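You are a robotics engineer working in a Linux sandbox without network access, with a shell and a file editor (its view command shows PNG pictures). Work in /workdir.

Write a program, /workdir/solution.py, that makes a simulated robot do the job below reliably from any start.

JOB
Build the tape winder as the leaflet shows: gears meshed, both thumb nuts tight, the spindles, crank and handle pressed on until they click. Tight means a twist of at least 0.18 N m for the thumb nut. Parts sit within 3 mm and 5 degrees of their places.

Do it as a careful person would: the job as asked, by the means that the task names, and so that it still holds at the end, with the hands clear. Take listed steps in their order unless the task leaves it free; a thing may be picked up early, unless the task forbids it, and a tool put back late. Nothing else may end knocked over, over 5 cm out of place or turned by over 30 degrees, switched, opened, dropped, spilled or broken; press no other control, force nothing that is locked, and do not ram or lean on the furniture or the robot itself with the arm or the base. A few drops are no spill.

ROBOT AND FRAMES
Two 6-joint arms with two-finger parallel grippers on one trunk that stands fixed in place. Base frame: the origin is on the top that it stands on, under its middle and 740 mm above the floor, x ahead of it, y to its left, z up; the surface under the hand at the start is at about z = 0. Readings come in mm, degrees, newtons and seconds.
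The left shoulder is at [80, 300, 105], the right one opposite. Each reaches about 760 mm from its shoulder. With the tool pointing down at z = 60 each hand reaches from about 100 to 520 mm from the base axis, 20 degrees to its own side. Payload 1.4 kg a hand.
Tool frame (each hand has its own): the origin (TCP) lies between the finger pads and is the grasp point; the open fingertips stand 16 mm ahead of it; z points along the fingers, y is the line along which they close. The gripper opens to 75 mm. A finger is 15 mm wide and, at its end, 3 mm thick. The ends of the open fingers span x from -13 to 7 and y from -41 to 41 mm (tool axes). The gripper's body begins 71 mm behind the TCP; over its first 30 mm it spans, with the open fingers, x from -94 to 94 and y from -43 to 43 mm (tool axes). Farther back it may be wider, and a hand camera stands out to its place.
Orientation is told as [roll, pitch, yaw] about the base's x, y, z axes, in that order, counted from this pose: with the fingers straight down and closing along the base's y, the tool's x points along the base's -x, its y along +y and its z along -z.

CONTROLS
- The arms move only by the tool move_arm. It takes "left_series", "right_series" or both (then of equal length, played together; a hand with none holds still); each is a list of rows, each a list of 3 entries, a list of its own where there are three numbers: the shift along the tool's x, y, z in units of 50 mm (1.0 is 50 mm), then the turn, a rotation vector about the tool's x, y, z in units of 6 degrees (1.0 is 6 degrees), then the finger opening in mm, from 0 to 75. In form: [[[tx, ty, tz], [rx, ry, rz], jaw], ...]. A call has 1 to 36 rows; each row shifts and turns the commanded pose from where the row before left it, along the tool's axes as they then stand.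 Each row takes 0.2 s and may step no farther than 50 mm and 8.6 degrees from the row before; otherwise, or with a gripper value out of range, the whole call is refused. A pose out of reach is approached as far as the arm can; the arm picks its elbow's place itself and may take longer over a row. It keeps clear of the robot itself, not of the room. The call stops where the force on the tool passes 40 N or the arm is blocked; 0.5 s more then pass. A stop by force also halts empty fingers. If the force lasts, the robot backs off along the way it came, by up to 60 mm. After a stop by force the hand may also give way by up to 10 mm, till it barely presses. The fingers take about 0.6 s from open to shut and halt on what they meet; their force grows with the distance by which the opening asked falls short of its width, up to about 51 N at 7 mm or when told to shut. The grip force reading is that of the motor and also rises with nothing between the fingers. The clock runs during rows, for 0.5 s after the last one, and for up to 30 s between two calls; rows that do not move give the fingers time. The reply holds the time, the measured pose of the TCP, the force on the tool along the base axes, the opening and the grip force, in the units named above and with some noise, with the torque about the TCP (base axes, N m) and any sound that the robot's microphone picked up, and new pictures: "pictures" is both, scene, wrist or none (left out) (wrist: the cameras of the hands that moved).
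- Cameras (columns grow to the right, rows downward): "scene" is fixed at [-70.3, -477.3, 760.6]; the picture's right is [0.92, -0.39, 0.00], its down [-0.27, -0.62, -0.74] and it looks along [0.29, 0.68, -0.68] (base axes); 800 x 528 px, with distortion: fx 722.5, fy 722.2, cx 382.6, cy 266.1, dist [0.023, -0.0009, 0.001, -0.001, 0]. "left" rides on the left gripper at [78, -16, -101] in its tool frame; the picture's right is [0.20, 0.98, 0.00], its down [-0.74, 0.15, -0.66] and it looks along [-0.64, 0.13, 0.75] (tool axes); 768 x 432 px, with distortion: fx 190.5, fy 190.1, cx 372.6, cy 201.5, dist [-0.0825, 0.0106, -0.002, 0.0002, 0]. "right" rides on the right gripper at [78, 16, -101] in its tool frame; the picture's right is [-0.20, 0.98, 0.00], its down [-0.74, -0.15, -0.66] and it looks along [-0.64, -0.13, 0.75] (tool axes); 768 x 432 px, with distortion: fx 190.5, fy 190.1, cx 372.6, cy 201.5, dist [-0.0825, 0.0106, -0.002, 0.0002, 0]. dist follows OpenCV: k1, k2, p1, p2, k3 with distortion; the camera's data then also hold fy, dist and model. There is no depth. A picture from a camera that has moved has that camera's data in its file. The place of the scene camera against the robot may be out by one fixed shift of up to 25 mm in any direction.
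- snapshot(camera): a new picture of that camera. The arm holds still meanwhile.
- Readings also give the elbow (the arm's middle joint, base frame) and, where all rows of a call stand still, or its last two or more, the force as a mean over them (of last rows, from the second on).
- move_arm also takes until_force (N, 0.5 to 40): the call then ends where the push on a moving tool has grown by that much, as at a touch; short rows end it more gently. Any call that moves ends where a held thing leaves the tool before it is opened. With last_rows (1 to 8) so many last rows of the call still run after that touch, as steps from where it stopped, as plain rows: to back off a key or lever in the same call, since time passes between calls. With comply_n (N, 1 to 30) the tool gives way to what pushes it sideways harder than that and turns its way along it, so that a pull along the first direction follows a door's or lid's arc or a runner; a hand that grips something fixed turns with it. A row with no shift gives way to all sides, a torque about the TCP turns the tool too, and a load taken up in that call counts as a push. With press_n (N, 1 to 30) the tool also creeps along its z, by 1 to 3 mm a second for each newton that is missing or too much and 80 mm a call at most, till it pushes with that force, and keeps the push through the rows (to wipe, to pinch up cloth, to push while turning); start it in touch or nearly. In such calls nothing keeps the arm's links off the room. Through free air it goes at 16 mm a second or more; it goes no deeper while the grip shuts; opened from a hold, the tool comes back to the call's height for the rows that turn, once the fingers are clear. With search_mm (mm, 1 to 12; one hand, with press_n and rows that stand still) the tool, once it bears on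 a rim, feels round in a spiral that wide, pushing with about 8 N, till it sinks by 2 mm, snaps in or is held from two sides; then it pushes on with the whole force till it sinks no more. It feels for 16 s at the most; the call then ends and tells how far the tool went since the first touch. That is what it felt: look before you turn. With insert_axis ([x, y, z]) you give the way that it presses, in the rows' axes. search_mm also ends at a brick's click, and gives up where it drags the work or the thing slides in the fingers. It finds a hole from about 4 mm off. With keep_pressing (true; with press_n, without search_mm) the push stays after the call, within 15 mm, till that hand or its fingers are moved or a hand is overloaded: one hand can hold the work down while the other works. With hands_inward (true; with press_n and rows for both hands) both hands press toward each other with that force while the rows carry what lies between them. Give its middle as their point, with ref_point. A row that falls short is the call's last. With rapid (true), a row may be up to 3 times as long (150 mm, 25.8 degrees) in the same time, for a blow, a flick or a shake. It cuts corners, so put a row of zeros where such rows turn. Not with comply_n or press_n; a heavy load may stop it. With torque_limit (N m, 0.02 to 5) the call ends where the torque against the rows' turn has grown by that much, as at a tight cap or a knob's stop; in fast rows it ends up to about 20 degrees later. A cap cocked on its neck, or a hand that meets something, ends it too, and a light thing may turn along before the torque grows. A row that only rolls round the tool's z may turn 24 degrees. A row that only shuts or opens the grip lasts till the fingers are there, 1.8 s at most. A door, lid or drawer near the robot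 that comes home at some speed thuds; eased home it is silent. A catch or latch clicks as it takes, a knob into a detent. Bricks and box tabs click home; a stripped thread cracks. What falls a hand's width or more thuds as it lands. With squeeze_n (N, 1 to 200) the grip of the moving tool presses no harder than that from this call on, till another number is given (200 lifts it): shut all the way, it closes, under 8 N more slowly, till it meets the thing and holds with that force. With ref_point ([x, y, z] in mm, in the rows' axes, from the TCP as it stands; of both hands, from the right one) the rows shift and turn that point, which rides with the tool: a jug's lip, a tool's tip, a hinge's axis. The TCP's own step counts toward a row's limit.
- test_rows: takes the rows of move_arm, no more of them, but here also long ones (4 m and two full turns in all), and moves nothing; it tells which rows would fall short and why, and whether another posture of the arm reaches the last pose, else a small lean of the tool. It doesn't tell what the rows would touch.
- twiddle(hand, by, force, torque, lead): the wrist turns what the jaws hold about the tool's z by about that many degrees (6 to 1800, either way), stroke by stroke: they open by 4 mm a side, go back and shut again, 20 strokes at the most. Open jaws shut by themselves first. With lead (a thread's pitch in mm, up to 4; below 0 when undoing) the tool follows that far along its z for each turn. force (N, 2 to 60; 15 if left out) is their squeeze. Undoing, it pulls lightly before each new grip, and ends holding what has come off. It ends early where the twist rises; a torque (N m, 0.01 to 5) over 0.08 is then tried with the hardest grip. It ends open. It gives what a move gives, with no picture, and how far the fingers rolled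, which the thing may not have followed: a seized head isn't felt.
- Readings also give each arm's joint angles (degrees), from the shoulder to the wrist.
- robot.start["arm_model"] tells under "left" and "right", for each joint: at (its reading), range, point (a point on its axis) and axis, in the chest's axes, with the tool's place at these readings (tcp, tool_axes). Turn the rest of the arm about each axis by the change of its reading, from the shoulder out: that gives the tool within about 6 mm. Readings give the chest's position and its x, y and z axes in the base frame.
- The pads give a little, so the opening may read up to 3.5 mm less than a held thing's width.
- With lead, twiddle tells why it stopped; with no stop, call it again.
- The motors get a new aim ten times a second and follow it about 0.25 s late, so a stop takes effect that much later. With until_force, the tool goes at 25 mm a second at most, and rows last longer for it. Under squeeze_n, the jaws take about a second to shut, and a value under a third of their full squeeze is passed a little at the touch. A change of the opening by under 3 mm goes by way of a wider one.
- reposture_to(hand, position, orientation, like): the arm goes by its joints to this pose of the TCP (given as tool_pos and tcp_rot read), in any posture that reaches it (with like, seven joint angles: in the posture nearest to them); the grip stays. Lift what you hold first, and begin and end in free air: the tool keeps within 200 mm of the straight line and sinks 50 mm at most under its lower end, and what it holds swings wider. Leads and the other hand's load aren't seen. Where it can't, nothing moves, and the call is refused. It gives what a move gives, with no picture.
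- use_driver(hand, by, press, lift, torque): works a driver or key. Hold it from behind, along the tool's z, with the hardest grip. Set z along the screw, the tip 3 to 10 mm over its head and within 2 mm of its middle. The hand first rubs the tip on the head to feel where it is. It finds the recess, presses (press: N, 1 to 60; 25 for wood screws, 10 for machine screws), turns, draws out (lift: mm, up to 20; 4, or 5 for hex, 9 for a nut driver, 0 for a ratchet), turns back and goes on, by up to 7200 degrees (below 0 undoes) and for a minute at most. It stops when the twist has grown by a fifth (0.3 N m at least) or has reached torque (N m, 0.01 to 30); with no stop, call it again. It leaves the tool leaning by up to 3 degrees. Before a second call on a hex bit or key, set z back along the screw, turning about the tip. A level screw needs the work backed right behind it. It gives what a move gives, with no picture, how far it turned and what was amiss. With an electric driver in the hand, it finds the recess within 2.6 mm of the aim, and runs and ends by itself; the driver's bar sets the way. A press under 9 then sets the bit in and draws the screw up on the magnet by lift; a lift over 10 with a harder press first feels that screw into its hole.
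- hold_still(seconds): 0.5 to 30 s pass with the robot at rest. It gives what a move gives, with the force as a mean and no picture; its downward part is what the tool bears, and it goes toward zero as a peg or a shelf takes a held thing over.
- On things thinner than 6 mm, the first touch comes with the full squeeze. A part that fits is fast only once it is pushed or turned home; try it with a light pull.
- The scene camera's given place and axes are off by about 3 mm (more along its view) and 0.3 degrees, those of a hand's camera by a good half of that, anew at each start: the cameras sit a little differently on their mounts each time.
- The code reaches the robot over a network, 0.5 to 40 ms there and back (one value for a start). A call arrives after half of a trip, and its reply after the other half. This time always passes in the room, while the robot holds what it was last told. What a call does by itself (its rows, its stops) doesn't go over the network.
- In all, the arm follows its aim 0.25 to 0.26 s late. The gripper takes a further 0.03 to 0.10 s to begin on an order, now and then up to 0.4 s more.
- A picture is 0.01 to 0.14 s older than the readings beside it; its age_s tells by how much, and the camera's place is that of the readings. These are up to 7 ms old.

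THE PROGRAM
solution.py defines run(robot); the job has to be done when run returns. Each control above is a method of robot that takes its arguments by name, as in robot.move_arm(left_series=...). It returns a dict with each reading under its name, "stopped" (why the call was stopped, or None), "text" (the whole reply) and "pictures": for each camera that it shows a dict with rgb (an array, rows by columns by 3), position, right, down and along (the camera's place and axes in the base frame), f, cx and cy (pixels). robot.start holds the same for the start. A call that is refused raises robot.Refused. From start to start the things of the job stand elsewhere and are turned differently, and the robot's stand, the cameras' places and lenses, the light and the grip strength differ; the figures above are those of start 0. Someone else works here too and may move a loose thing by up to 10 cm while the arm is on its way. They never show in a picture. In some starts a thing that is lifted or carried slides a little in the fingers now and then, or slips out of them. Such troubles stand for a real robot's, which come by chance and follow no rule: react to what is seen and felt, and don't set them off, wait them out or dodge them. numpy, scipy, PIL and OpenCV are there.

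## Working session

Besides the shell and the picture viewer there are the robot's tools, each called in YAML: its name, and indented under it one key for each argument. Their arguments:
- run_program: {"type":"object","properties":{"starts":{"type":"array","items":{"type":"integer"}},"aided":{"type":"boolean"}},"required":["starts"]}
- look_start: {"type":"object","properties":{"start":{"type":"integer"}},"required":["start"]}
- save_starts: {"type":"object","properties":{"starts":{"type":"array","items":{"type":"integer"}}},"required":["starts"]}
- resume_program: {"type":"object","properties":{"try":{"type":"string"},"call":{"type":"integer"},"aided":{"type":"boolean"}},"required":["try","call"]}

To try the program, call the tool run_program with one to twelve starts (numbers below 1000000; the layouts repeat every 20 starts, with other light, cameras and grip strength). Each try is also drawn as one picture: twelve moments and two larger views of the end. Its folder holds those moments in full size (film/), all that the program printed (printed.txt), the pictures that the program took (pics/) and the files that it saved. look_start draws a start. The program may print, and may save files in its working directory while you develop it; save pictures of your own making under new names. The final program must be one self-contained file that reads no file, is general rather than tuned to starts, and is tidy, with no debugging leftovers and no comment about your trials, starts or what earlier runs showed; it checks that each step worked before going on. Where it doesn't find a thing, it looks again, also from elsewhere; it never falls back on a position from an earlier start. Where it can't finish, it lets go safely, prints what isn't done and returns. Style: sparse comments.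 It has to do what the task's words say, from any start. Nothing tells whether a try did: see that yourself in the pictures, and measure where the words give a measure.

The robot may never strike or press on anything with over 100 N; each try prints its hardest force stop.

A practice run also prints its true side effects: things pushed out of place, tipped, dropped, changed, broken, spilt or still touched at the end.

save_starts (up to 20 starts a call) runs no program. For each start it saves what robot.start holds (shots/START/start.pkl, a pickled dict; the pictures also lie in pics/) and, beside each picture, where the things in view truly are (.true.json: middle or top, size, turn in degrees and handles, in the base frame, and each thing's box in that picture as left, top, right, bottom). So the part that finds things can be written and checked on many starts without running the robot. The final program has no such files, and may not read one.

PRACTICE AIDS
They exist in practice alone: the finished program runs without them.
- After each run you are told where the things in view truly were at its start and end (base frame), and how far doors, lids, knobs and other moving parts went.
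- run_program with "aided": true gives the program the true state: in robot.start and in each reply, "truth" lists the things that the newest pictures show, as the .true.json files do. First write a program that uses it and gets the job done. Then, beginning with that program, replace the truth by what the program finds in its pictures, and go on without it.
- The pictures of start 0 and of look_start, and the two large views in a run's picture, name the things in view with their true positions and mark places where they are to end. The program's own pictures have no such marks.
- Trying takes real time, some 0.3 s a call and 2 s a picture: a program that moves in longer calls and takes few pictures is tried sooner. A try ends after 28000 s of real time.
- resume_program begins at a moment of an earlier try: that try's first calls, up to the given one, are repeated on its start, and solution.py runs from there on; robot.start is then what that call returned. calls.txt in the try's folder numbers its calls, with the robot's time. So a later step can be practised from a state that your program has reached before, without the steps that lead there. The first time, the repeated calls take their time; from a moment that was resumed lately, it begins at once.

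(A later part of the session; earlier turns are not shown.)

```bash
cd /workdir; cat src/f_job.py
```

```text
# ---------------------------------------------------------------- the job

OVERHEAD = 98.
LOOKOUTS = [(270, 190, 140, 0, 0), (300, 30, 120, -45, 0), (290, 170, 120, -80, 0), (290, 200, 120, 70, 0),
            (300, 450, 120, 25, 0), (320, 150, 120, -10, 20)]
FURTHER = [(200, 110, 150, -55, 0), (350, 300, 140, 0, 0), (340, -90, 130, -55, 15), (290, 560, 130, 50, 0),
           (200, 400, 150, 35, 0), (400, 90, 130, -30, 5), (190, -60, 140, -70, 0), (400, 480, 130, 25, 5)]
CRANK_SEAT = upright([*STUDS[2], 46], -60 * DEG)
NUT_SEAT = 60.1

# The leaflet's steps: the part, its seat on the base, and the height at which it starts to go on.
STEPS = [*[(BEARING, upright([*p, 17.5]), 23.2) for p in STUDS],
         (SPINDLE_GEAR, upright([*STUDS[0], 17.5]), 24.5),
         (CRANK_GEAR, upright([*STUDS[2], 17.5]), 24.5),
         (DOUBLE_GEAR, upright([*STUDS[1], 17.5]), 28.),
         *[(PILLAR, upright([*p, PLATE]), ROD_TOP) for p in RODS],
         (DECK, upright([RODS[0][0], 0, 50]), ROD_TOP),
         *[(WASHER, upright([*p, 58.1]), ROD_TOP) for p in RODS],
         *[(NUT, upright([*p, NUT_SEAT + 7.3]), ROD_TOP) for p in RODS],
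         (IDLER, upright([RODS[0][0], PEG, 58.1]), 63.5),
         (DRIVE, upright([*STUDS[0], 58.2]), 63.5),
         (CRANK, CRANK_SEAT, 55.5),
         (HANDLE, CRANK_SEAT @ pose((0, -CRANK_ARM, 8.2)), 66.)]
CLICKING = (IDLER, DRIVE, CRANK, HANDLE)


def clearance(tool, jaw, points):
    """Roughly the least distance from the points to the fingers and the gripper's body."""
    x, y, z = at(inv(tool), points).T
    y = np.abs(y) - jaw / 2
    thick, back = np.interp(z, [-55, -10, 16], [26, 7, 3]), np.interp(z, [-45, -10, 2, 16], [-45, -25, -17, -5.5])
    fingers = np.max([x - 7, back - x, -y, y - thick, z - TIP], 0)
    housing = np.max([np.abs(x) - 94, y + jaw / 2 - 50, z + 66], 0)
    return min(fingers.min(), housing.min() - 4)


def borne_out(view, body, least=.25):
    return (view.supports.get(body) or 0) > .45 and view.agreement.get(body, 0) > least


class Builder:
    def __init__(self, robot):
        self.robot, self.arm = robot, Arm(robot)
        self.world = World(self.arm)
        self.held, self.mounted = None, []

    # Looking

    def look(self, view=None, fingers=False):
        """Takes in the last picture, gives up loose parts that have gone, and looks out for all that is missing."""
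        world, view = self.world, view or self.world.view()
        for body, support in world.see(view, fingers).items():
            if body.parent is None and support is not None and support < .35 and (fingers or norm(body.T[:3, 3] - view.eye) < 300):
                dbg("gone", body.kind.name, body.index, support)  #DBG
                world.lose(body, rough=False)
        if world.discover(view, [b for b in world.bodies if b.T is None]):
            world.see(view, fingers)
        dbg_view(self, view)  #DBG
        return view

    def visit(self, x, y, z, yaw, lean):
        goal = tool_pose((x, y, z + 25 * bool(self.held)), yaw * DEG, lean * DEG)
        self.arm.follow(self.arm.route(goal), still=2, picture=True)
        return self.look(fingers=self.arm.width > 74)

    def survey(self):
        """Looks round, then goes through the same pictures again with what they taught about the arm."""
        world = self.world
        views = [self.visit(*lookout) for lookout in LOOKOUTS]
        world.forget()
        for view in views:
            self.look(view, True)
        self.arm.limits[1, 3] -= max(0, world.x[3] - .5 * DEG)  # the wrist meets its stop that much sooner
        dbg("cal", world.x[:6] / DEG, world.x[6], world.x[7:12] / DEG, world.x[12:15], world.x[15:18] / DEG, world.fingers.T[:3, 3])  #DBG

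    def search(self, body):
        self.rise()
        body.rough = True
        last = (self.world.tool()[:3, 3] if body.last is None else body.last)[:2]
        for lookout in sorted(LOOKOUTS + FURTHER, key=lambda p: norm(p[:2] - last)):
            self.visit(*lookout)
            if body.T is not None:
                return
        raise Trouble(f"the {body.kind.name} is nowhere in sight")

    def off(self, body, seat):
        """How far the body is from the seat, in mm and degrees."""
        return between(seat, inv(self.world.base.T) @ self.world.place_of(body)) / spread(1, 1)

    # Moving

    def over(self, goal):
        """The pose above the goal at which the hand and its load clear everything on the table."""
        points = [[7, 0, TIP], [-5.5, 0, TIP]]
        if self.held:
            points = np.vstack([points, at(self.held.T, self.held.kind.points)])
        return raised(goal, max(0, OVERHEAD - at(goal, points)[:, 2].min()))

    def rise(self):
        self.arm.follow(self.arm.route(self.world.reading_for(self.over(self.world.tool())), pace=10))

    def hover(self, goal, **options):
        """Goes up, across and down to the goal."""
        here, stops = self.world.tool(), [raised(goal, 14)]
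        if norm((goal - here)[:2, 3]) > 12 or norm(between(here, goal)[3:]) > 10 * DEG:
            stops = [self.over(here), self.over(stops[0])] + stops
        way = self.arm.route(*map(self.world.reading_for, stops))
        if self.arm.settle(self.world.reading_for(goal), way, **options)["stopped"]:
            raise Trouble("the hand was stopped on its way")

    def align(self, goal, within=.7):
        """Brings the tool to rest at the goal, closely across and roughly in height."""
        read = self.world.reading_for(goal)
        for attempt in range(5):
            error = between(self.arm.read, read)
            dbg("  align", error[:3], error[3:] / DEG)  #DBG
            if norm(error[:2]) < within + .15 * attempt and abs(error[2]) < 2.5 + attempt and norm(error[3:]) < .8 * DEG:
                break
            self.arm.settle(nudged(read, -error * (.35 if attempt and norm(error[:3]) < 2 else 0)))

    def shift(self, height, **options):
        """Goes straight up or down by the height."""
        return self.arm.glide(self.world.reading_for(raised(self.world.tool(), height)), **options)

    def press(self, force, depth, pace=3.):
        """Goes down till the push has grown by the force, and eases off."""
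        arm, aim, read = self.arm, self.arm.aim, self.arm.read
        reply = self.shift(-depth - 1.3 * force - 3, pace=pace, touching=True, until_force=force)
        if not reply["stopped"]:
            arm.play(line(arm.aim, raised(arm.aim, arm.read[2, 3] - arm.aim[2, 3])))
        dbg("  press", force, bool(reply["stopped"]), reply["left_force"], between(read, arm.read)[:3], between(aim, arm.aim)[:3])  #DBG

    def roll(self, place, grip, start, end, drop=0., **options):
        """Turns the tool from one yaw to another about an upright axis; `grip` is its pose on that axis at yaw 0."""
        yaws = np.linspace(start, end, int(abs(end - start) / (7 * DEG)) + 2)[1:]
        goals = [upright(place - UP * drop * min(1, (i + 1) / 2), yaw) @ grip for i, yaw in enumerate(yaws)]
        return self.arm.follow(self.world.angles_for(goals), **options)

    # Choosing grips

    def obstacles(self, but):
        return np.vstack([at(self.world.place_of(b), b.kind.points) for b in self.world.known() if b is not but])

    def cost(self, tool, jaw, points, headroom):
        """How awkward a tool pose is: out of reach, close to things, or far round from the arm's own direction."""
        arm = self.arm
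        read = self.world.reading_for(raised(tool, headroom + 10))
        q = arm.ik(read)
        miss = between(arm.fk(q), read)
        margin = min((q - arm.limits[0]).min(), (arm.limits[1] - q).min()) / DEG
        return (20 * norm(miss / spread(1, 1)) + 2 * max(0, 4 - margin) + max(0, 55 - q[2] / DEG) / 2
                + max(0, 9 - clearance(tool, jaw, points)) ** 2 / 2 + abs(q[5]) / DEG / 30)

    def grip_on(self, body, yaw, lean=0.):
        tool = tool_pose((0, 0, 0), yaw, lean)
        tip = tool[:3, :3] @ [.5, 0, TIP]
        tool[:3, 3] = at(self.world.place_of(body), [0, 0, body.kind.tips + 6.5 * np.sin(lean)]) - tip
        return tool

    def seat_costs(self, kind, hold, seat, travel, points):
        """Cost and tool yaw for each way in which a part, held like that, can be brought to its seat."""
        goal = self.world.base.T @ seat
        poses = [goal] if kind.turns else [upright(goal[:3, 3], self.arm.radial(goal) + turn * DEG - heading(inv(hold)))
                                           for turn in range(-80, 81, 16)]
        return [(self.cost(T @ inv(hold), kind.width + 9, points, travel + 4), heading(T @ inv(hold))) for T in poses]

    def choose_grip(self, body, seat, travel):
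        """Yaw and lean of the tool, to suit the arm both where the part lies and at its seat."""
        kind, points, T = body.kind, self.obstacles(body), self.world.place_of(body)
        yaws = self.arm.radial(T) + np.arange(-80, 81, 20) * DEG
        if kind.turns:
            yaws = [heading(T) + (side + off) * DEG for side in (-90, 90) for off in ((0,) if kind is DECK else (-20, 0, 20))]
        best = (np.inf,)
        for lean in np.arange(0, 33, 4) * DEG:
            later = None
            for yaw in yaws:
                grip = self.grip_on(body, yaw, lean)
                if kind.turns or later is None:
                    later = min(self.seat_costs(kind, inv(grip) @ T, seat, travel, points))[0]
                now = self.cost(grip, kind.width + 14, points, kind.height - kind.tips + 5)
                best = min(best, (now + later + lean / DEG / 2, yaw, lean))
            if best[0] < lean / DEG / 2 + 4 + 12 * kind.turns:
                break
        dbg("grip", kind.name, best[0], best[1] / DEG, best[2] / DEG, self.arm.ik(self.grip_on(body, *best[1:])) / DEG)  #DBG
        return best[1:]

    def choose_yaw(self, body, seat, travel, tried):
        """The seat, turned to suit the arm if the held part is round, and to give a fresh view after a miss."""
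        options = self.seat_costs(body.kind, body.T, seat, travel, self.obstacles(body))
        cost, yaw = min(options, key=lambda o: o[0] + sum(5 * max(0, 1 - abs(wrap(o[1] - old))) for old in tried))
        dbg("yaw", cost)  #DBG
        tried.append(yaw)
        return seat if body.kind.turns else upright(seat[:3, 3], yaw - heading(inv(body.T)) - heading(self.world.base.T))

    # One part

    def pick(self, body, seat, travel):
        world, arm, kind = self.world, self.arm, body.kind
        yaw, lean = self.choose_grip(body, seat, travel)
        rise = kind.height - kind.tips + 5
        for extra in (25, 0) if body.rough else (0,):
            self.hover(raised(self.grip_on(body, yaw, lean), rise + extra), jaw=kind.width + 14, picture=True)
            world.loosen(body, spread((1, 1, .1), 0))
            expected = body.T
            view = self.look()
            dbg("  above", None if body.T is None else (body.T - expected)[:3, 3], view.supports.get(body), view.agreement.get(body))  #DBG
            if body.T is None or norm((body.T - expected)[:3, 3]) > 15 or not borne_out(view, body, .15):
                if body.T is not None and not body.rough:
                    world.lose(body)
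                raise Trouble("it is not where it was")
        grip = self.grip_on(body, yaw, lean)
        self.align(raised(grip, rise), 1.)
        self.shift(grip[2, 3] + 1 - world.tool()[2, 3])
        for _ in range(4):
            left = between(world.tool(), grip)[:3]
            dbg("  at grip", left)  #DBG
            aside = left[:2] * .7 * (norm(left[:2]) > 1.8)
            if left[2] > -.8 and not aside.any():
                break
            arm.play([nudged(arm.aim, np.r_[aside, np.clip(left[2], -4, 0), 0, 0, 0])] * 2)
        arm.wait(2, jaw=0, picture=True, squeeze_n=200)
        if abs(arm.width + 1 - kind.width) > 3.5:
            world.lose(body)
            raise Trouble("the fingers missed it")
        place = world.tool() @ self.centred(body)
        if body.parent is None:
            body.T[:2, 3] = place[:2, 3]
            world.loosen(body, spread((1, 1, .2), (.5, .5, 0)))
            self.look()
        if body.T is None:
            body.T = place
        world.set(body, self.centred(body), spread((.4, .15, .5), (.5, 1, .5)), TOOL)
        self.held, arm.load = body, kind.width
        dbg("  held", arm.width, arm.reply["left_grasp_force"], body.T[:3, 3], "was", (inv(world.tool()) @ place)[:3, 3])  #DBG
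        self.shift(14)

    def centred(self, body):
        """The body's pose on the tool once the fingers have shut on it."""
        T = inv(self.world.tool()) @ self.world.place_of(body)
        T[1, 3] = self.world.fingers.T[1, 3]
        return T

    def check_base(self, view):
        world, base = self.world, self.world.base
        if base.T is not None and not borne_out(view, base):
            world.relocate(view, base, [base.T], spread((8, 8, .2), (.1, .1, 5)))
        if base.T is None or not borne_out(view, base):
            world.lose(base)
            raise Trouble("the base is not where it was")

    def poised(self, body, seat, height):
        """The tool's pose with the held body that high over the seat."""
        return raised(self.world.base.T @ seat, height) @ inv(body.T)

    def present(self, body, seat, travel):
        """Holds the body just over where it goes on. Returns the seat, which for the handle follows the crank."""
        world = self.world
        crank = next(b for b in world.bodies if b.kind is CRANK)

        def aimed():
            return upright([*at(crank.T, [0, -CRANK_ARM, 0])[:2], seat[2, 3]], heading(seat)) if body.kind is HANDLE else seat

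        self.hover(self.poised(body, aimed(), travel + 4), picture=True)
        world.loosen(body, spread((.5, .1, 1), (.3, 2, .3)))
        world.loosen(world.base, spread((.5, .5, 0), (0, 0, .3)))
        if body.kind is HANDLE:
            world.loosen(crank, spread(0, (0, 0, 3)))
        view = self.look()
        self.check_base(view)
        if not borne_out(view, body):
            poses = [nudged(body.T, spread((0, 0, z), (0, turn, 0))) for z in (0, 4) for turn in (0, -10, 10)]
            world.relocate(view, body, poses, spread((2, .3, 2), (.5, 6, 1)))
        dbg("  in hand", self.arm.width, body.T[:3, 3], between(body.T, pose(R=DOWN))[3:] / DEG, view.agreement.get(body), view.agreement.get(world.base))  #DBG
        return aimed()

    def mesh(self, body, seat):
        """Twists the gear to and fro under a light push till its teeth drop between those of both neighbours."""
        world = self.world
        yaw, way = heading(world.place_of(body)), -np.sign(self.arm.q[5] + 1e-6)
        self.arm.glide(world.reading_for(self.poised(body, seat, 7.5)), pace=2.5, touching=True, still=2)
        for turn in np.array([8] * 5 + [-8] * 8 + [8] * 3) * way * DEG:
            off = self.off(body, seat)
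            dbg("  mesh", off)  #DBG
            if off[2] < 5.5 or norm(off[:2]) > 3.5:
                break
            place = at(world.base.T @ seat, [0, 0, min(off[2], 9.5) - 3.5])
            self.roll(place, inv(body.T), yaw, yaw + turn, touching=True, still=2)
            yaw += turn

    def push_home(self, body, seat, travel):
        """Presses the body down, harder if it sticks on the way. Tells whether it got home."""
        kind, sounds = body.kind, self.arm.sounds
        sounds.clear()
        home = 9 if kind is WASHER else min(5, .62 * travel)
        for force in (6, 8, 11, 16, 24) if kind in CLICKING else (6, 8, 11):
            left = self.off(body, seat)[2]
            self.press(force, max(left, 0), 4. if left > 20 else 2.5)
            left = self.off(body, seat)[2]
            dbg("  in", self.off(body, seat), *sounds)  #DBG
            if any("snap" in sound for sound in sounds) if kind in CLICKING else left < (home if force > 6 else home - 2.5):
                return True
            if force > 6 and left > max(travel - 2, home + .8):
                return False
        return left < .5

    def insert(self, body, seat, travel, miss):
        """Tries the seat, then points round it that lie that far off."""
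        for k in range(5):
            aside = np.r_[spin(UP * (k * np.pi / 2 + miss))[:2, 0] * miss * (k > 0), 0, 0, 0, 0]
            if k:
                self.shift(travel + 6 - self.off(body, seat)[2])
            self.align(self.poised(body, nudged(seat, aside), travel + 4))
            dbg("  over", self.off(body, seat), aside[:2])  #DBG
            if body.kind is DOUBLE_GEAR:
                self.mesh(body, seat)
            if self.push_home(body, seat, travel):
                return
            if not miss:
                break
        raise Trouble("it does not go on")

    def release(self, body, seat):
        """Lets go, and checks from above that the body sits on its seat."""
        world, kind = self.world, body.kind
        left = upright(seat[:3, 3], heading(inv(world.base.T) @ world.place_of(body)))
        self.held = self.arm.load = None
        self.arm.wait(2, jaw=kind.width + 9)
        sigma = spread((.3, .3, 2), (1, 1, 3 * bool(kind.teeth or kind.turns)))
        world.set(body, left, sigma, world.base)
        self.shift(max(25, kind.height - kind.tips + 12), still=2, picture=True)
        view = self.look()
        if not borne_out(view, body):
            world.relocate(view, body, [raised(left, z) for z in (0, 4, 8, 13)], sigma)
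        dbg("  left at", self.off(body, seat), view.supports.get(body), view.agreement.get(body))  #DBG
        if view.supports.get(body) is not None and view.supports[body] < .2:
            world.lose(body)
            raise Trouble("it fell off")
        if borne_out(view, body) and self.off(body, seat)[2] > 2.5:
            raise Trouble("it stands too high")

    def recover(self):
        """Gets the hand clear after a mishap, with its load if it still has one."""
        if self.held and not self.arm.load:
            self.world.lose(self.held)
            self.held = None
        if not self.held:
            self.arm.wait(2, jaw=min(75, self.arm.width + 12))
        self.rise()

    def mount(self, kind, seat, entry):
        world = self.world
        body = min((b for b in world.bodies if b.kind is kind and b not in self.mounted),
                   key=lambda b: np.inf if b.T is None else norm(b.T[:2, 3] - self.arm.pivots[0, :2]))
        travel, tried = entry - seat[2, 3], []
        for _ in range(10):
            try:
                for needed in (world.base, body):
                    if needed.T is None:
                        self.search(needed)
                if self.held is not body:
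                    self.pick(body, seat, travel)
                miss = (0, 1.6, 2.8)[len(tried) % 3]
                aimed = self.present(body, self.choose_yaw(body, seat, travel, tried), travel)
                self.insert(body, aimed, travel, miss)
                self.release(body, aimed)
                self.mounted.append(body)
                dbg_mark("placed " + kind.name)  #DBG
                return body
            except Trouble as why:
                print(f"{kind.name}: {why}")
                dbg("TROUBLE", kind.name, why)  #DBG
                self.recover()
        raise Trouble(f"the {kind.name} is not in place")
```

```bash
cd /workdir; cat src/c_view.py
```

```text
# ---------------------------------------------------------------- pictures

def colour_map(rgb):
    """Labels each pixel with a colour of the kit, taking the wood in view as the white balance."""
    x = rgb[:260:3, ::3].reshape(-1, 3) + 1.
    warm, cool = np.log(x[:, 0] / x[:, 1]), np.log(x[:, 2] / x[:, 1])
    woody = (x[:, 1] > 60) & (x[:, 0] < 254) & (warm > 0) & (warm < .45) & (cool < -.15) & (cool > -.8)
    usual = np.array([205., 172., 118.])
    gain = usual / np.median(x[woody], 0) if woody.sum() > 200 else 1.
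    balanced = (cv2.GaussianBlur(rgb.astype("f4"), (0, 0), .7) * gain).astype("f4")
    h, s, v = cv2.split(cv2.cvtColor(balanced, cv2.COLOR_RGB2HSV))
    labels = np.full(h.shape, OTHER, "u1")
    labels[(h > 24) & (h < 52)] = WOOD
    labels[(s < .31) | ((h > 170) & (h < 260) & (s < .42))] = GREY
    for colour, lo, hi, least in ((RED, 320, 375, .3), (ORANGE, 15, 24, .45), (ORANGE, 8, 29, .56), (YELLOW, 29, 62, .58),
                                  (GREEN, 85, 155, .3), (TEAL, 155, 198, .25), (BLUE, 205, 245, .5), (PURPLE, 252, 305, .3)):
        labels[((h - lo) % 360 < hi - lo) & (s > least) & (v > 30)] = colour
    cross = cv2.getStructuringElement(cv2.MORPH_CROSS, (3, 3))
    for colour, fringe in ((RED, (ORANGE, OTHER)), (GREEN, (OTHER,)), (TEAL, (GREY, OTHER)), (BLUE, (GREY, OTHER)), (PURPLE, (OTHER,))):
        labels[(cv2.dilate((labels == colour).astype("u1"), cross) > 0) & np.isin(labels, fringe)] = colour
    return labels


def alike(labels, colour):
    """Orange looks red in the shade."""
    return np.where(labels == ORANGE, RED, labels) == np.where(colour == ORANGE, RED, colour)


def sample(image, uv, mode=cv2.INTER_LINEAR):
    uv = uv.astype("f4")
    if uv.ndim == 2:
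        return cv2.remap(image, uv[:, None, 0], uv[:, None, 1], mode)[:, 0]
    return cv2.remap(image, uv[..., 0], uv[..., 1], mode)


class View:
    """A wrist picture; `T` is the camera's present best pose."""

    def __init__(self, picture, q, width, mount):
        self.rgb, self.q, self.width = picture["rgb"], q, width
        self.K = np.array([[picture["f"], 0, picture["cx"]], [0, picture["fy"], picture["cy"]], [0, 0, 1]])
        self.dist = np.array(picture["dist"], float)
        self.light = cv2.GaussianBlur(self.rgb.astype("f4") ** 2 / 255, (0, 0), .6)
        self.labels = colour_map(self.rgb)
        self.T = mount
        free = np.zeros(self.labels.shape, "u1")
        free[1:262, 1:-1] = 1
        for side in (-1, 1):
            for piece in FINGER_BULK:
                corners = self.project((piece + [0, width / 2, 0]) * [1, side, 1])
                cv2.fillConvexPoly(free, cv2.convexHull(np.round(corners).astype("i4")), 0)
        self.free = cv2.distanceTransform(free, cv2.DIST_L2, 3)

    @property
    def eye(self):
        return self.T[:3, 3]

    def project(self, points):
        Q = (points - self.eye) @ self.T[:3, :3]
        x, y = (Q[:, :2] / np.maximum(Q[:, 2:], 1e-3)).T
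        r = np.minimum(x * x + y * y, 9)
        k1, k2, p1, p2, k3 = self.dist
        g = 1 + r * (k1 + r * (k2 + r * k3))
        uv = np.c_[x * g + 2 * p1 * x * y + p2 * (r + 2 * x * x), y * g + p1 * (r + 2 * y * y) + 2 * p2 * x * y]
        return np.clip(uv * self.K.diagonal()[:2] + self.K[:2, 2], -5000, 5000)

    def rays(self, uv):
        xy = cv2.undistortPointsIter(np.asarray(uv, float).reshape(-1, 1, 2), self.K, self.dist, None, None, (1, 14, 0))
        d = np.c_[xy[:, 0], np.ones(len(xy))] @ self.T[:3, :3].T
        return d / norm(d, axis=1)[:, None]

    def on_level(self, uv, z):
        d = self.rays(uv)
        return self.eye + d * ((z - self.eye[2]) / np.minimum(d[:, 2:], -.05))

    def cast(self, uv, placed):
        """What each pixel should show: a code for body, solid and face (-1 for none), its distance and its colour."""
        rays = self.rays(uv)
        code, depth, colour = np.full(len(rays), -1), np.full(len(rays), 1e4), np.full(len(rays), WOOD)
        for body, T in placed.items():
            to = at(T, body.kind.middle) - self.eye
            near = np.flatnonzero(to @ to - (rays @ to) ** 2 < body.kind.radius ** 2)
            if not len(near):
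                continue
            eye, local = at(inv(T), self.eye), rays[near] @ T[:3, :3] + 1e-12
            for i, solid in enumerate(body.kind.solids):
                distance, end = solid.hit(eye, local)
                first = distance < depth[near]
                k = near[first]
                code[k], depth[k], colour[k] = body.index * 64 + i * 2 + end[first], distance[first], solid.colour
        return code, depth, colour

    def across(self, points, tangents):
        """Pixels of edge points, their normals in the picture, and which of them can be measured at all."""
        uv = self.project(points)
        t = self.project(points + tangents * .05) - uv
        length = norm(t, axis=1)
        Q = (points - self.eye) @ self.T[:3, :3]
        usable = (Q[:, 2] > 20) & (norm(Q[:, :2], axis=1) < 1.9 * Q[:, 2]) & (length > .01)
        return uv, t[:, ::-1] * [-1, 1] / (length[:, None] + 1e-12), usable

    def colour_step(self, uv, normal, colour, reach, masked=True):
        """Offset along each normal to where the colour ends."""
        s = np.arange(-reach - 3, reach + 3.01)
        line = uv[:, None] + s[:, None] * normal[:, None]
        inside = np.where(alike(sample(self.labels, line, cv2.INTER_NEAREST), colour[:, None]), 1., -1.)
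        if masked:
            inside *= sample(self.free, line) > 1
        total = np.cumsum(np.c_[np.zeros(len(uv)), inside], 1)
        score, s = (2 * total[:, 3:-3] - total[:, :-6] - total[:, 6:]) / 6, s[2:-3] + .5
        best = (score - .3 * np.abs(s) / reach).argmax(1)
        return s[best], (score[np.arange(len(uv)), best] > .6) * 1.

    def light_step(self, uv, normal, reach, masked=True):
        """Offset along each normal to the nearest clear edge, and a weight for it."""
        s = np.arange(-reach - 1, reach + 1.01, .25)
        line = uv[:, None] + s[:, None] * normal[:, None]
        along = normal[:, None, ::-1] * [-.6, .6]
        profile = sum(sample(self.light, line + k * along) for k in (-1, 0, 1)) / 3
        slope = norm(profile[:, 4:] - profile[:, :-4], axis=2) / np.sqrt((profile.mean((1, 2)) + 4) / 64)[:, None]
        s = s[3:-3]
        a, b, c = slope[:, :-2], slope[:, 1:-1], slope[:, 2:]
        peaks = np.where((b >= a) & (b > c), b, 0)
        if masked:
            peaks *= sample(self.free, line[:, 3:-3]) > 2.5
        best = np.arange(len(uv)), (peaks * np.exp(-.5 * (s / (reach + .5)) ** 2)).argmax(1)
        a, b, c, strength = a[best], b[best], c[best], peaks[best]
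        offset = s[best[1]] + .25 * np.clip(.5 * (a - c) / np.minimum(a - 2 * b + c, -1e-6), -.5, .5)
        return offset, np.minimum(strength / 15, 1) * (strength > 3)

    def edges(self, body, placed, use, reach):
        """The body's clean visible edges: points in its own frame, where the picture has them, normals, weights."""
        T = placed[body]
        parts = [s.outline(at(inv(T), self.eye)) for s in body.kind.solids]
        rows, solid = np.vstack(parts), np.repeat(np.arange(len(parts)), [len(p) for p in parts])
        points, uses = at(T, rows[:, :3]), rows[:, 6].astype(int)
        uv, normal, keep = self.across(points, rows[:, 3:6] @ T[:3, :3].T)
        keep &= (uses & use > 0) & (sample(self.free, uv) > 3.5)
        if use != COARSE and body.kind is not BASE:
            keep &= (points[:, 2] > 10.5) | (rows[:, 2] > .1)
        if not keep.any():
            return None
        rows, solid, points, uses, uv, normal = (a[keep] for a in (rows, solid, points, uses, uv, normal))
        probes = uv[:, None] + np.array([-1.6, -.25, .25, 1.6])[:, None] * normal[:, None]
        code, depth, colour = (a.reshape(-1, 4) for a in self.cast(probes.reshape(-1, 2), placed))
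        gap = depth[:, 1:3] - norm(points - self.eye, axis=1)[:, None]
        own = (code[:, 1:3] // 2 == (body.index * 32 + solid)[:, None]).any(1)
        keep = own & (gap.max(1) > -1.2) & (gap.min(1) > -6) & (code[:, 0] == code[:, 1]) & (code[:, 2] == code[:, 3])
        keep &= (code[:, 1] != code[:, 2]) | (uses == TEETH)
        if body.kind is BASE:
            keep &= (solid > 1) | (code[:, 0] // 64 != code[:, 3] // 64)
        left, right = np.maximum(colour[:, 0], WOOD), np.maximum(colour[:, 3], WOOD)
        if use == COARSE:
            keep &= ~alike(left, right)
            normal = normal * np.where(left > right, 1, -1)[:, None]
        if not keep.any():
            return None
        uv, normal = uv[keep], normal[keep]
        if use == COARSE:
            offset, weight = self.colour_step(uv, normal, np.maximum(left, right)[keep], reach)
        else:
            offset, weight = self.light_step(uv, normal, reach)
        return rows[keep, :3], uv + offset[:, None] * normal, normal, weight

    def finger_edges(self, tool, use, reach):
        """The same for the wide open fingers, where they show against wood."""
        found = []
        for side in (-1, 1):
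            line = (FINGER_LINE + [0, 37.5, 0]) * [1, side, 1]
            local, tangents = np.hstack([[a + (b - a) * t, (b - a) / norm(b - a)] for i in (0, 1, 3, 4, 5)
                                         for a, b in [line[i:i + 2]] for t in np.linspace(.2, .8, int(norm(b - a) / 3))]
                                        ).reshape(2, -1, 3)
            uv, normal, _ = self.across(at(tool, local), tangents @ tool[:3, :3].T)
            normal *= side
            if use == COARSE:
                offset, weight = self.colour_step(uv, normal, np.full(len(uv), GREY), 6, False)
            else:
                offset, weight = self.light_step(uv, normal, reach, False)
            uv = uv + offset[:, None] * normal
            found.append((local, uv, normal, weight * (sample(self.labels, uv + 3 * normal, cv2.INTER_NEAREST) == WOOD)))
        return tuple(np.concatenate(a) for a in zip(*found))

    def window(self, kind, T, margin=0, count=500):
        """A grid of unhidden pixels round where a part would show."""
        uv = self.project(at(T, kind.points))
        lo, hi = np.maximum(uv.min(0) - margin, 0), np.minimum(uv.max(0) + margin, [767, 262])
        if (hi <= lo).any() or (at(T, kind.middle) - self.eye) @ self.T[:3, 2] < 10:
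            return np.zeros((0, 2))
        step = max(1., np.sqrt(np.prod(hi - lo) / count))
        grid = np.mgrid[lo[0]:hi[0]:step, lo[1]:hi[1]:step].reshape(2, -1).T
        return grid[sample(self.free, grid) > 2]

    def support(self, body, placed):
        """The share of the body's visible pixels that have its colour, or None if too little of it is in sight."""
        grid = self.window(body.kind, placed[body])
        if len(grid) < 20:
            return None
        code, _, colour = self.cast(grid, placed)
        own = (code // 64 == body.index) & (colour == body.kind.colour)
        if own.sum() < 20:
            return None
        return np.mean(alike(sample(self.labels, grid[own], cv2.INTER_NEAREST), body.kind.colour))

    def tooth_turn(self, body, placed):
        """The turn that brings a gear's model teeth onto those in the picture, or None if they don't show."""
        T, teeth = placed[body], body.kind.teeth
        a = np.arange(teeth * 10) * 2 * np.pi / (teeth * 10)
        rim, disc = (at(T, np.c_[r * np.cos(a), r * np.sin(a), 0 * a + body.kind.solids[0].z1])
                     for r in (teeth, teeth - 4.5))
        uv = self.project(rim)
        fine = norm(np.roll(uv, 10, 0) - uv, axis=1) > 4
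        clear = fine & (self.cast(uv, placed)[0] == body.index * 64 + 1) & (sample(self.free, uv) > 3)
        if clear.sum() < 50:
            return None
        gap = norm(np.sqrt(sample(self.light, uv)) - np.sqrt(sample(self.light, self.project(disc))), axis=1)
        gap = (gap - sum(np.roll(gap, k) for k in range(-5, 5)) / 10)[clear]
        wave = -(gap * np.exp(1j * teeth * a[clear])).sum()
        return np.angle(wave) / teeth if abs(wave) > .4 * np.abs(gap).sum() else None
```

```bash
cd /workdir; cat src/e_world.py
```

```text
# ---------------------------------------------------------------- what is where

TOOL, REACH = "tool", 510.


class Body:
    """A part. `T` is its pose on its parent: the table (None), the tool or the base."""

    def __init__(self, kind, index):
        self.kind, self.index = kind, index
        self.T, self.parent, self.last, self.rough = None, None, None, False
        self.state = slice(24 + 6 * index, 30 + 6 * index)


class World:
    """The filter. Its first 24 states: joint offsets, the stand's height and tilt, sag, the camera's mount, and a
    leftover error that fades as the arm moves on. Six more follow for each body, and for the fingers' outline."""
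    ARM = np.r_[[2.5 * DEG] * 6, 5, [.8 * DEG] * 2, [.5 * DEG] * 3, spread(2, .25), spread(.6, .18)]

    def __init__(self, arm):
        self.arm = arm
        self.bodies = [Body(kind, i) for i, kind in enumerate(KIT)]
        self.base, self.fingers = self.bodies[0], Body(None, len(KIT))
        self.fingers.T, self.fingers.parent = np.eye(4), TOOL
        self.given_mount = inv(arm.read) @ self.given_camera(arm.robot.start)
        self.x, self.last = np.zeros(24), arm.read
        self.forget()

    def forget(self):
        self.P = np.diag(np.r_[self.ARM, np.zeros(6 * len(KIT)), spread(.3, .2)] ** 2)
        for body in self.known():
            self.set(body, body.T, self.doubt(body))

    @staticmethod
    def doubt(body):
        return spread((25, 25, 8 if body.rough and body.kind is not BASE else .4), (.1, .1, 12 if body.kind.turns or body.kind.teeth else 0))

    @staticmethod
    def given_camera(reply):
        picture = reply["pictures"]["left"]
        return frame(picture["position"], [picture[k] for k in ("right", "down", "along")])

    def known(self):
        return [b for b in self.bodies if b.T is not None and (b.parent is not self.base or self.base.T is not None)]

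    def lose(self, body, rough=True):
        """Gives up a body's place. A rough one may no longer stand at the height it was laid out at."""
        if body in self.known():
            body.last = self.place_of(body)[:3, 3]
        body.rough |= rough
        self.set(body, None, np.zeros(6))

    def set(self, body, T, sigma, parent=None):
        body.T, body.parent = T, parent
        self.P[body.state] = self.P[:, body.state] = 0
        self.loosen(body, sigma)

    def loosen(self, body, sigma):
        self.P[body.state, body.state] += np.diag(np.square(sigma))

    def tool_at(self, q, x):
        _, pivots, _ = self.arm.chain(q)
        out = norm(pivots[:, :2] - pivots[0, :2], axis=1)
        sag = np.r_[0, x[9:12] * (out[4] - out[1:4]) / 250, 0, 0]
        stand = nudged(pose(pivots[0]), np.r_[0, 0, x[6:9], 0]) @ pose(-pivots[0])
        return nudged(stand @ self.arm.fk(q + x[:6] + sag), x[18:24])

    def tool(self):
        return self.tool_at(self.arm.q, self.x)

    def reading_for(self, goal):
        """What the arm will read with the tool truly at the goal."""
        read, q = goal, None
        for _ in range(4):
            q = self.arm.ik(read, q)
            read = goal @ inv(self.tool_at(q, self.x)) @ self.arm.fk(q)
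        return read

    def angles_for(self, goals):
        """Joint readings that take the tool along a row of poses."""
        angles = [self.arm.ik(self.reading_for(goals[0]))]
        for goal in goals[1:]:
            q = angles[-1]
            for _ in range(2):
                q = self.arm.ik(goal @ inv(self.tool_at(q, self.x)) @ self.arm.fk(q), q)
            angles.append(q)
        return angles

    def place_of(self, body):
        return body.T if body.parent is None else (self.tool() if body.parent is TOOL else self.base.T) @ body.T

    def view(self):
        """The picture of the last reply."""
        arm = self.arm
        read = self.given_camera(arm.reply) @ inv(self.given_mount)
        view = View(arm.reply["pictures"]["left"], arm.ik(read), arm.width, nudged(self.given_mount, self.x[12:18]))
        view.read = read
        return view

    def advance(self, view):
        step = between(self.last, view.read)
        keep = .95 * np.exp(-norm(step[:3]) / 120 - norm(step[3:]))
        self.last = view.read
        self.x[18:24] *= keep
        self.P[18:24] *= keep
        self.P[:, 18:24] *= keep
        self.P[18:24, 18:24] += np.diag(self.ARM[18:] ** 2) * (1 - keep ** 2)

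    def arrange(self, view, d=None):
        """Poses of all known bodies for a change `d` of the states; it sets the view's camera to match."""
        d = np.zeros(len(self.P)) if d is None else d
        x = self.x + d[:24]
        view.tool = self.tool_at(view.q, x)
        view.T = view.tool @ nudged(self.given_mount, x[12:18])
        placed = {}
        for body in self.known():
            T = nudged(body.T, d[body.state])
            placed[body] = T if body.parent is None else (view.tool if body.parent is TOOL else placed[self.base]) @ T
        return placed

    def twists(self, view, placed):
        """For each body: how the states shift and turn it against the camera, taken about its own origin."""
        size = len(self.P)

        def own(T, parent, states):
            J = np.zeros((6, size))
            J[:, states] = lever(-T[:3, 3]) @ np.kron(np.eye(2), parent[:3, :3])
            return J

        tool, here = np.zeros((6, size)), self.tool_at(view.q, self.x)
        for i in [*range(12), *range(18, 24)]:
            tool[:, i] = lever(-here[:3, 3]) @ between(here, self.tool_at(view.q, self.x + np.eye(24)[i] * 1e-4)) * 1e4
        camera = tool + own(view.T, view.tool, slice(12, 18))
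        result = {}
        for body, T in {**placed, self.fingers: view.tool}.items():
            if body.parent is None:
                J = own(T, np.eye(4), body.state)
            elif body.parent is TOOL:
                J = tool + own(T, view.tool, body.state)
            else:
                J = own(placed[self.base], np.eye(4), self.base.state) + own(T, placed[self.base], body.state)
            result[body] = lever(T[:3, 3]) @ (J - camera)
        return result

    def evidence(self, view, body, T, edges, scale):
        """Information matrix and vector that the edges give on a body's pose, less what model errors could fake."""
        local, uv, normal, weight = edges
        points = at(T, local)
        seen = view.project(points)
        miss = ((uv - seen) * normal).sum(1)
        g = np.stack([((view.project(points + e * .01) - seen) * normal).sum(1) * 100 for e in np.eye(3)], 1)
        J = np.c_[g, np.cross(points - T[:3, 3], g)]
        w = weight / (scale ** 2 + miss ** 2) * np.exp(-(miss / (5 * scale)) ** 2)
        H, b = J.T @ (J * w[:, None]), J.T @ (w * miss)
        radius = body.kind.radius if body.kind else 40
        ray = points.mean(0) - view.eye
        slack = np.diag(np.r_[[norm(ray) / 550] * 3, [.8 / radius] * 3] ** 2) * scale
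        slack[:3, :3] += np.outer(ray, ray) * (norm(ray) / 500 / radius) ** 2 * scale
        shrink = np.linalg.inv(np.eye(6) + H @ slack)
        return shrink @ H, shrink @ b, np.mean((np.abs(miss) < .7) * weight)

    def blur(self, view, J, T):
        """How far off, in pixels, a body may be expected."""
        return np.sqrt(np.trace(J[:3] @ self.P @ J[:3].T)) * view.K[0, 0] / max(norm(T[:3, 3] - view.eye), 100)

    def fit(self, view, bodies, fingers=False):
        """Fits the bodies to the view. Returns the change of the states, its information, and each body's agreement."""
        size = len(self.P)
        d, H = np.zeros(size), np.zeros((size, size))
        placed = self.arrange(view)
        twists = self.twists(view, placed)
        reach = {b: np.clip(2.5 * self.blur(view, twists[b], placed[b]), 3, 14) for b in bodies}
        widest = max(reach.values(), default=3)
        stages = [(COARSE, 1., 3.), (COARSE, .6, 2.)] * int(widest > 5) + [(COARSE, .3, 1.5), (FINE, 2., .8), (FINE, 1.2, .45)]
        agreement, toothed = {}, set()
        for use, span, scale in stages:
            if span == 2.:
                for body in bodies:
                    turn = view.tooth_turn(body, placed) if body.kind.teeth else None
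                    if turn is not None:
                        body.T = body.T @ upright((0, 0, 0), turn)
                        toothed.add(body)
                placed = self.arrange(view, d)
            edges = {b: view.edges(b, placed, use | TEETH * (b in toothed), max(3, round(reach[b] * span))
                                   if use == COARSE else span * (1.5 if b is self.base else 1)) for b in bodies}
            if fingers:
                edges[self.fingers] = view.finger_edges(view.tool @ nudged(self.fingers.T, d[self.fingers.state]), use, span)
            for _ in range(3):
                H, b, agreement = np.zeros((size, size)), np.zeros(size), {}
                poses = {**placed, self.fingers: view.tool @ nudged(self.fingers.T, d[self.fingers.state])}
                for body, found in edges.items():
                    if found is not None and len(found[0]) > 5:
                        own_H, own_b, agreement[body] = self.evidence(view, body, poses[body], found, scale)
                        H += twists[body].T @ own_H @ twists[body]
                        b += twists[body].T @ own_b
                d = self.P @ np.linalg.solve(np.eye(size) + H @ self.P, b + H @ d)
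                placed = self.arrange(view, d)
        view.found, view.toothed = edges, toothed  #DBG
        return d, H, agreement

    def see(self, view, fingers=False):
        """Takes a picture into the filter, leaving out the bodies that it contradicts. Returns each body's support."""
        self.advance(view)
        placed = self.arrange(view)
        bodies = [b for b in placed if len(view.window(b.kind, placed[b])) >= 20]
        for attempt in range(2):
            d, H, view.agreement = self.fit(view, bodies, fingers)
            placed = self.arrange(view, d)
            view.supports = {b: view.support(b, placed) for b in placed}
            sound = [b for b in bodies if view.supports[b] is None or view.supports[b] > .45]
            if len(sound) == len(bodies):
                break
            bodies = sound
        self.x += d[:24]
        for body in self.known() + [self.fingers]:
            body.T = nudged(body.T, d[body.state])
        self.P = np.linalg.solve(np.eye(len(d)) + self.P @ H, self.P)
        self.P = (self.P + self.P.T) / 2
        return view.supports

    def relocate(self, view, body, poses, sigma):
        """Starts the body afresh from whichever of the poses the view bears out best."""
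        merits = []
        for T in poses:
            self.set(body, T, sigma, body.parent)
            d, _, agreement = self.fit(view, [body])
            merits.append((agreement.get(body, 0) * (view.support(body, self.arrange(view, d)) or 0), nudged(T, d[body.state])))
        dbg("  relocate", body.kind.name, [round(m[0], 2) for m in merits])  #DBG
        self.set(body, max(merits, key=lambda m: m[0])[1], sigma, body.parent)
        self.see(view)

    def overlap(self, view, body, T, others, blob):
        """Slides a pose over the table till its outline lies on the blob. Returns their overlap and that pose."""
        level, best = at(T, body.kind.middle)[2], (0, T)
        centre = view.on_level(blob.mean(0), level)[0]
        for _ in range(3):
            grid = view.window(body.kind, T, 6, 900)
            if len(grid) < 20:
                break
            code, _, colour = view.cast(grid, {**others, body: T})
            mine = code // 64 == body.index
            own = mine & (colour == body.kind.colour)
            there = (sample(view.labels, grid, cv2.INTER_NEAREST) == body.kind.colour) & (own | (code < 0) | (~mine & (colour != body.kind.colour)))
            if own.sum() < 10:
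                break
            area = own.sum() * max(1., norm(grid[1:] - grid[:-1], axis=1).min()) ** 2
            score = (own & there).sum() / (own | there).sum() * min(1, 1.3 * area / len(blob))
            best = max(best, (score, T), key=lambda pair: pair[0])
            T = nudged(T, np.r_[centre - view.on_level(grid[own].mean(0), level)[0], 0, 0, 0])
        return best

    def blobs(self, view, colour, placed):
        """Patches of the colour on the table that no known body accounts for."""
        count, labels, stats, _ = cv2.connectedComponentsWithStats(((view.labels == colour) & (view.free > 2)).astype("u1"))
        for i in np.flatnonzero(stats[1:, 4] >= 25) + 1:
            x, y, w, h = stats[i, :4]
            blob = np.argwhere(labels[y:y + h, x:x + w] == i)[:, ::-1] + [x, y]
            some = blob[::1 + len(blob) // 200]
            code, _, expected = view.cast(some, placed)
            known = np.mean((code >= 0) & ((expected == colour) | (expected == ANY))) > .3
            if not known and view.rays(blob.mean(0))[0, 2] < -.4 and view.on_level(blob.mean(0), 15)[0, 0] < REACH:
                yield blob

    def guesses(self, view, body, blob):
        kind = body.kind
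        points = view.on_level(blob[::1 + len(blob) // 200], kind.rest + kind.middle[2] * (kind is not BASE))
        yaws = [0.]
        if kind.turns:
            long = np.linalg.eigh(np.cov(points[:, :2].T))[1][:, 1]
            yaws = np.arctan2(-long[0], long[1]) + np.array([0, 180, -12, 12, 168, 192]) * DEG
        for yaw in yaws:
            T = upright((0, 0, kind.rest), yaw)
            T[:2, 3] = points.mean(0)[:2] - at(T, kind.middle)[:2]
            yield T

    def discover(self, view, wanted):
        """Looks in the view for those of the bodies that have no known place. Returns the ones that it found."""
        found = []
        for colour in dict.fromkeys(b.kind.colour for b in wanted):
            while True:
                placed = self.arrange(view)
                kinds = {b.kind: b for b in wanted[::-1] if b.T is None and b.kind.colour == colour}
                options = []
                for blob in self.blobs(view, colour, placed) if kinds else ():
                    rivals = {**{k: Body(k, 99) for k in KIT if k.colour == colour}, **kinds}
                    tries = [(*self.overlap(view, body, T, placed, blob), body) for body in rivals.values()
                             if .15 < self.bulk(view, body.kind, blob) < 3 for T in self.guesses(view, body, blob)]
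                    options += sorted(tries, key=lambda t: t[0])[-1:]
                options = sorted((t for t in options if t[0] > .5 and t[2] in wanted), key=lambda t: -t[0])
                before = len(found)
                for score, T, body in options:
                    body = next((b for b in wanted if b.kind is body.kind and b.T is None), None)
                    if body and self.confirm(view, body, T):
                        found.append(body)
                        dbg("found", body.kind.name, round(score, 2), body.T[:3, 3], heading(body.T) / DEG, view.merit)  #DBG
                if len(found) == before:
                    break
        return found

    @staticmethod
    def bulk(view, kind, blob):
        """A blob's area against that of the part's outline, were it standing there."""
        centre = view.on_level(blob.mean(0), kind.rest + kind.middle[2] * (kind is not BASE))[0]
        hull = cv2.convexHull(view.project(kind.points - kind.middle + centre).astype("f4"))
        return len(blob) / (cv2.contourArea(hull) + 1)

    def confirm(self, view, body, T):
        """Adopts the pose, or its reverse, if the body's edges bear it out."""
        results = []
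        body.rough |= body.last is not None and norm(T[:2, 3] - body.last[:2]) > 18
        for turn in (0, np.pi) if body.kind.turns else (0,):
            about = pose(body.kind.middle)
            self.set(body, T @ about @ upright((0, 0, 0), turn) @ inv(about), self.doubt(body))
            d, _, agreement = self.fit(view, [body])
            placed = self.arrange(view, d)
            if (view.support(body, placed) or 0) > .6 and body in agreement:
                camera = view.T
                self.arrange(view)
                flat = view.T @ inv(camera) @ placed[body]
                results.append((agreement[body], upright([*flat[:2, 3], (flat if body.rough else T)[2, 3]], heading(flat))))
        view.merit = [round(r[0], 2) for r in results]  #DBG
        merit, T = max(results, key=lambda r: r[0], default=(0, None))
        self.set(body, T if merit > .2 else None, self.doubt(body))
        return body.T is not None
```

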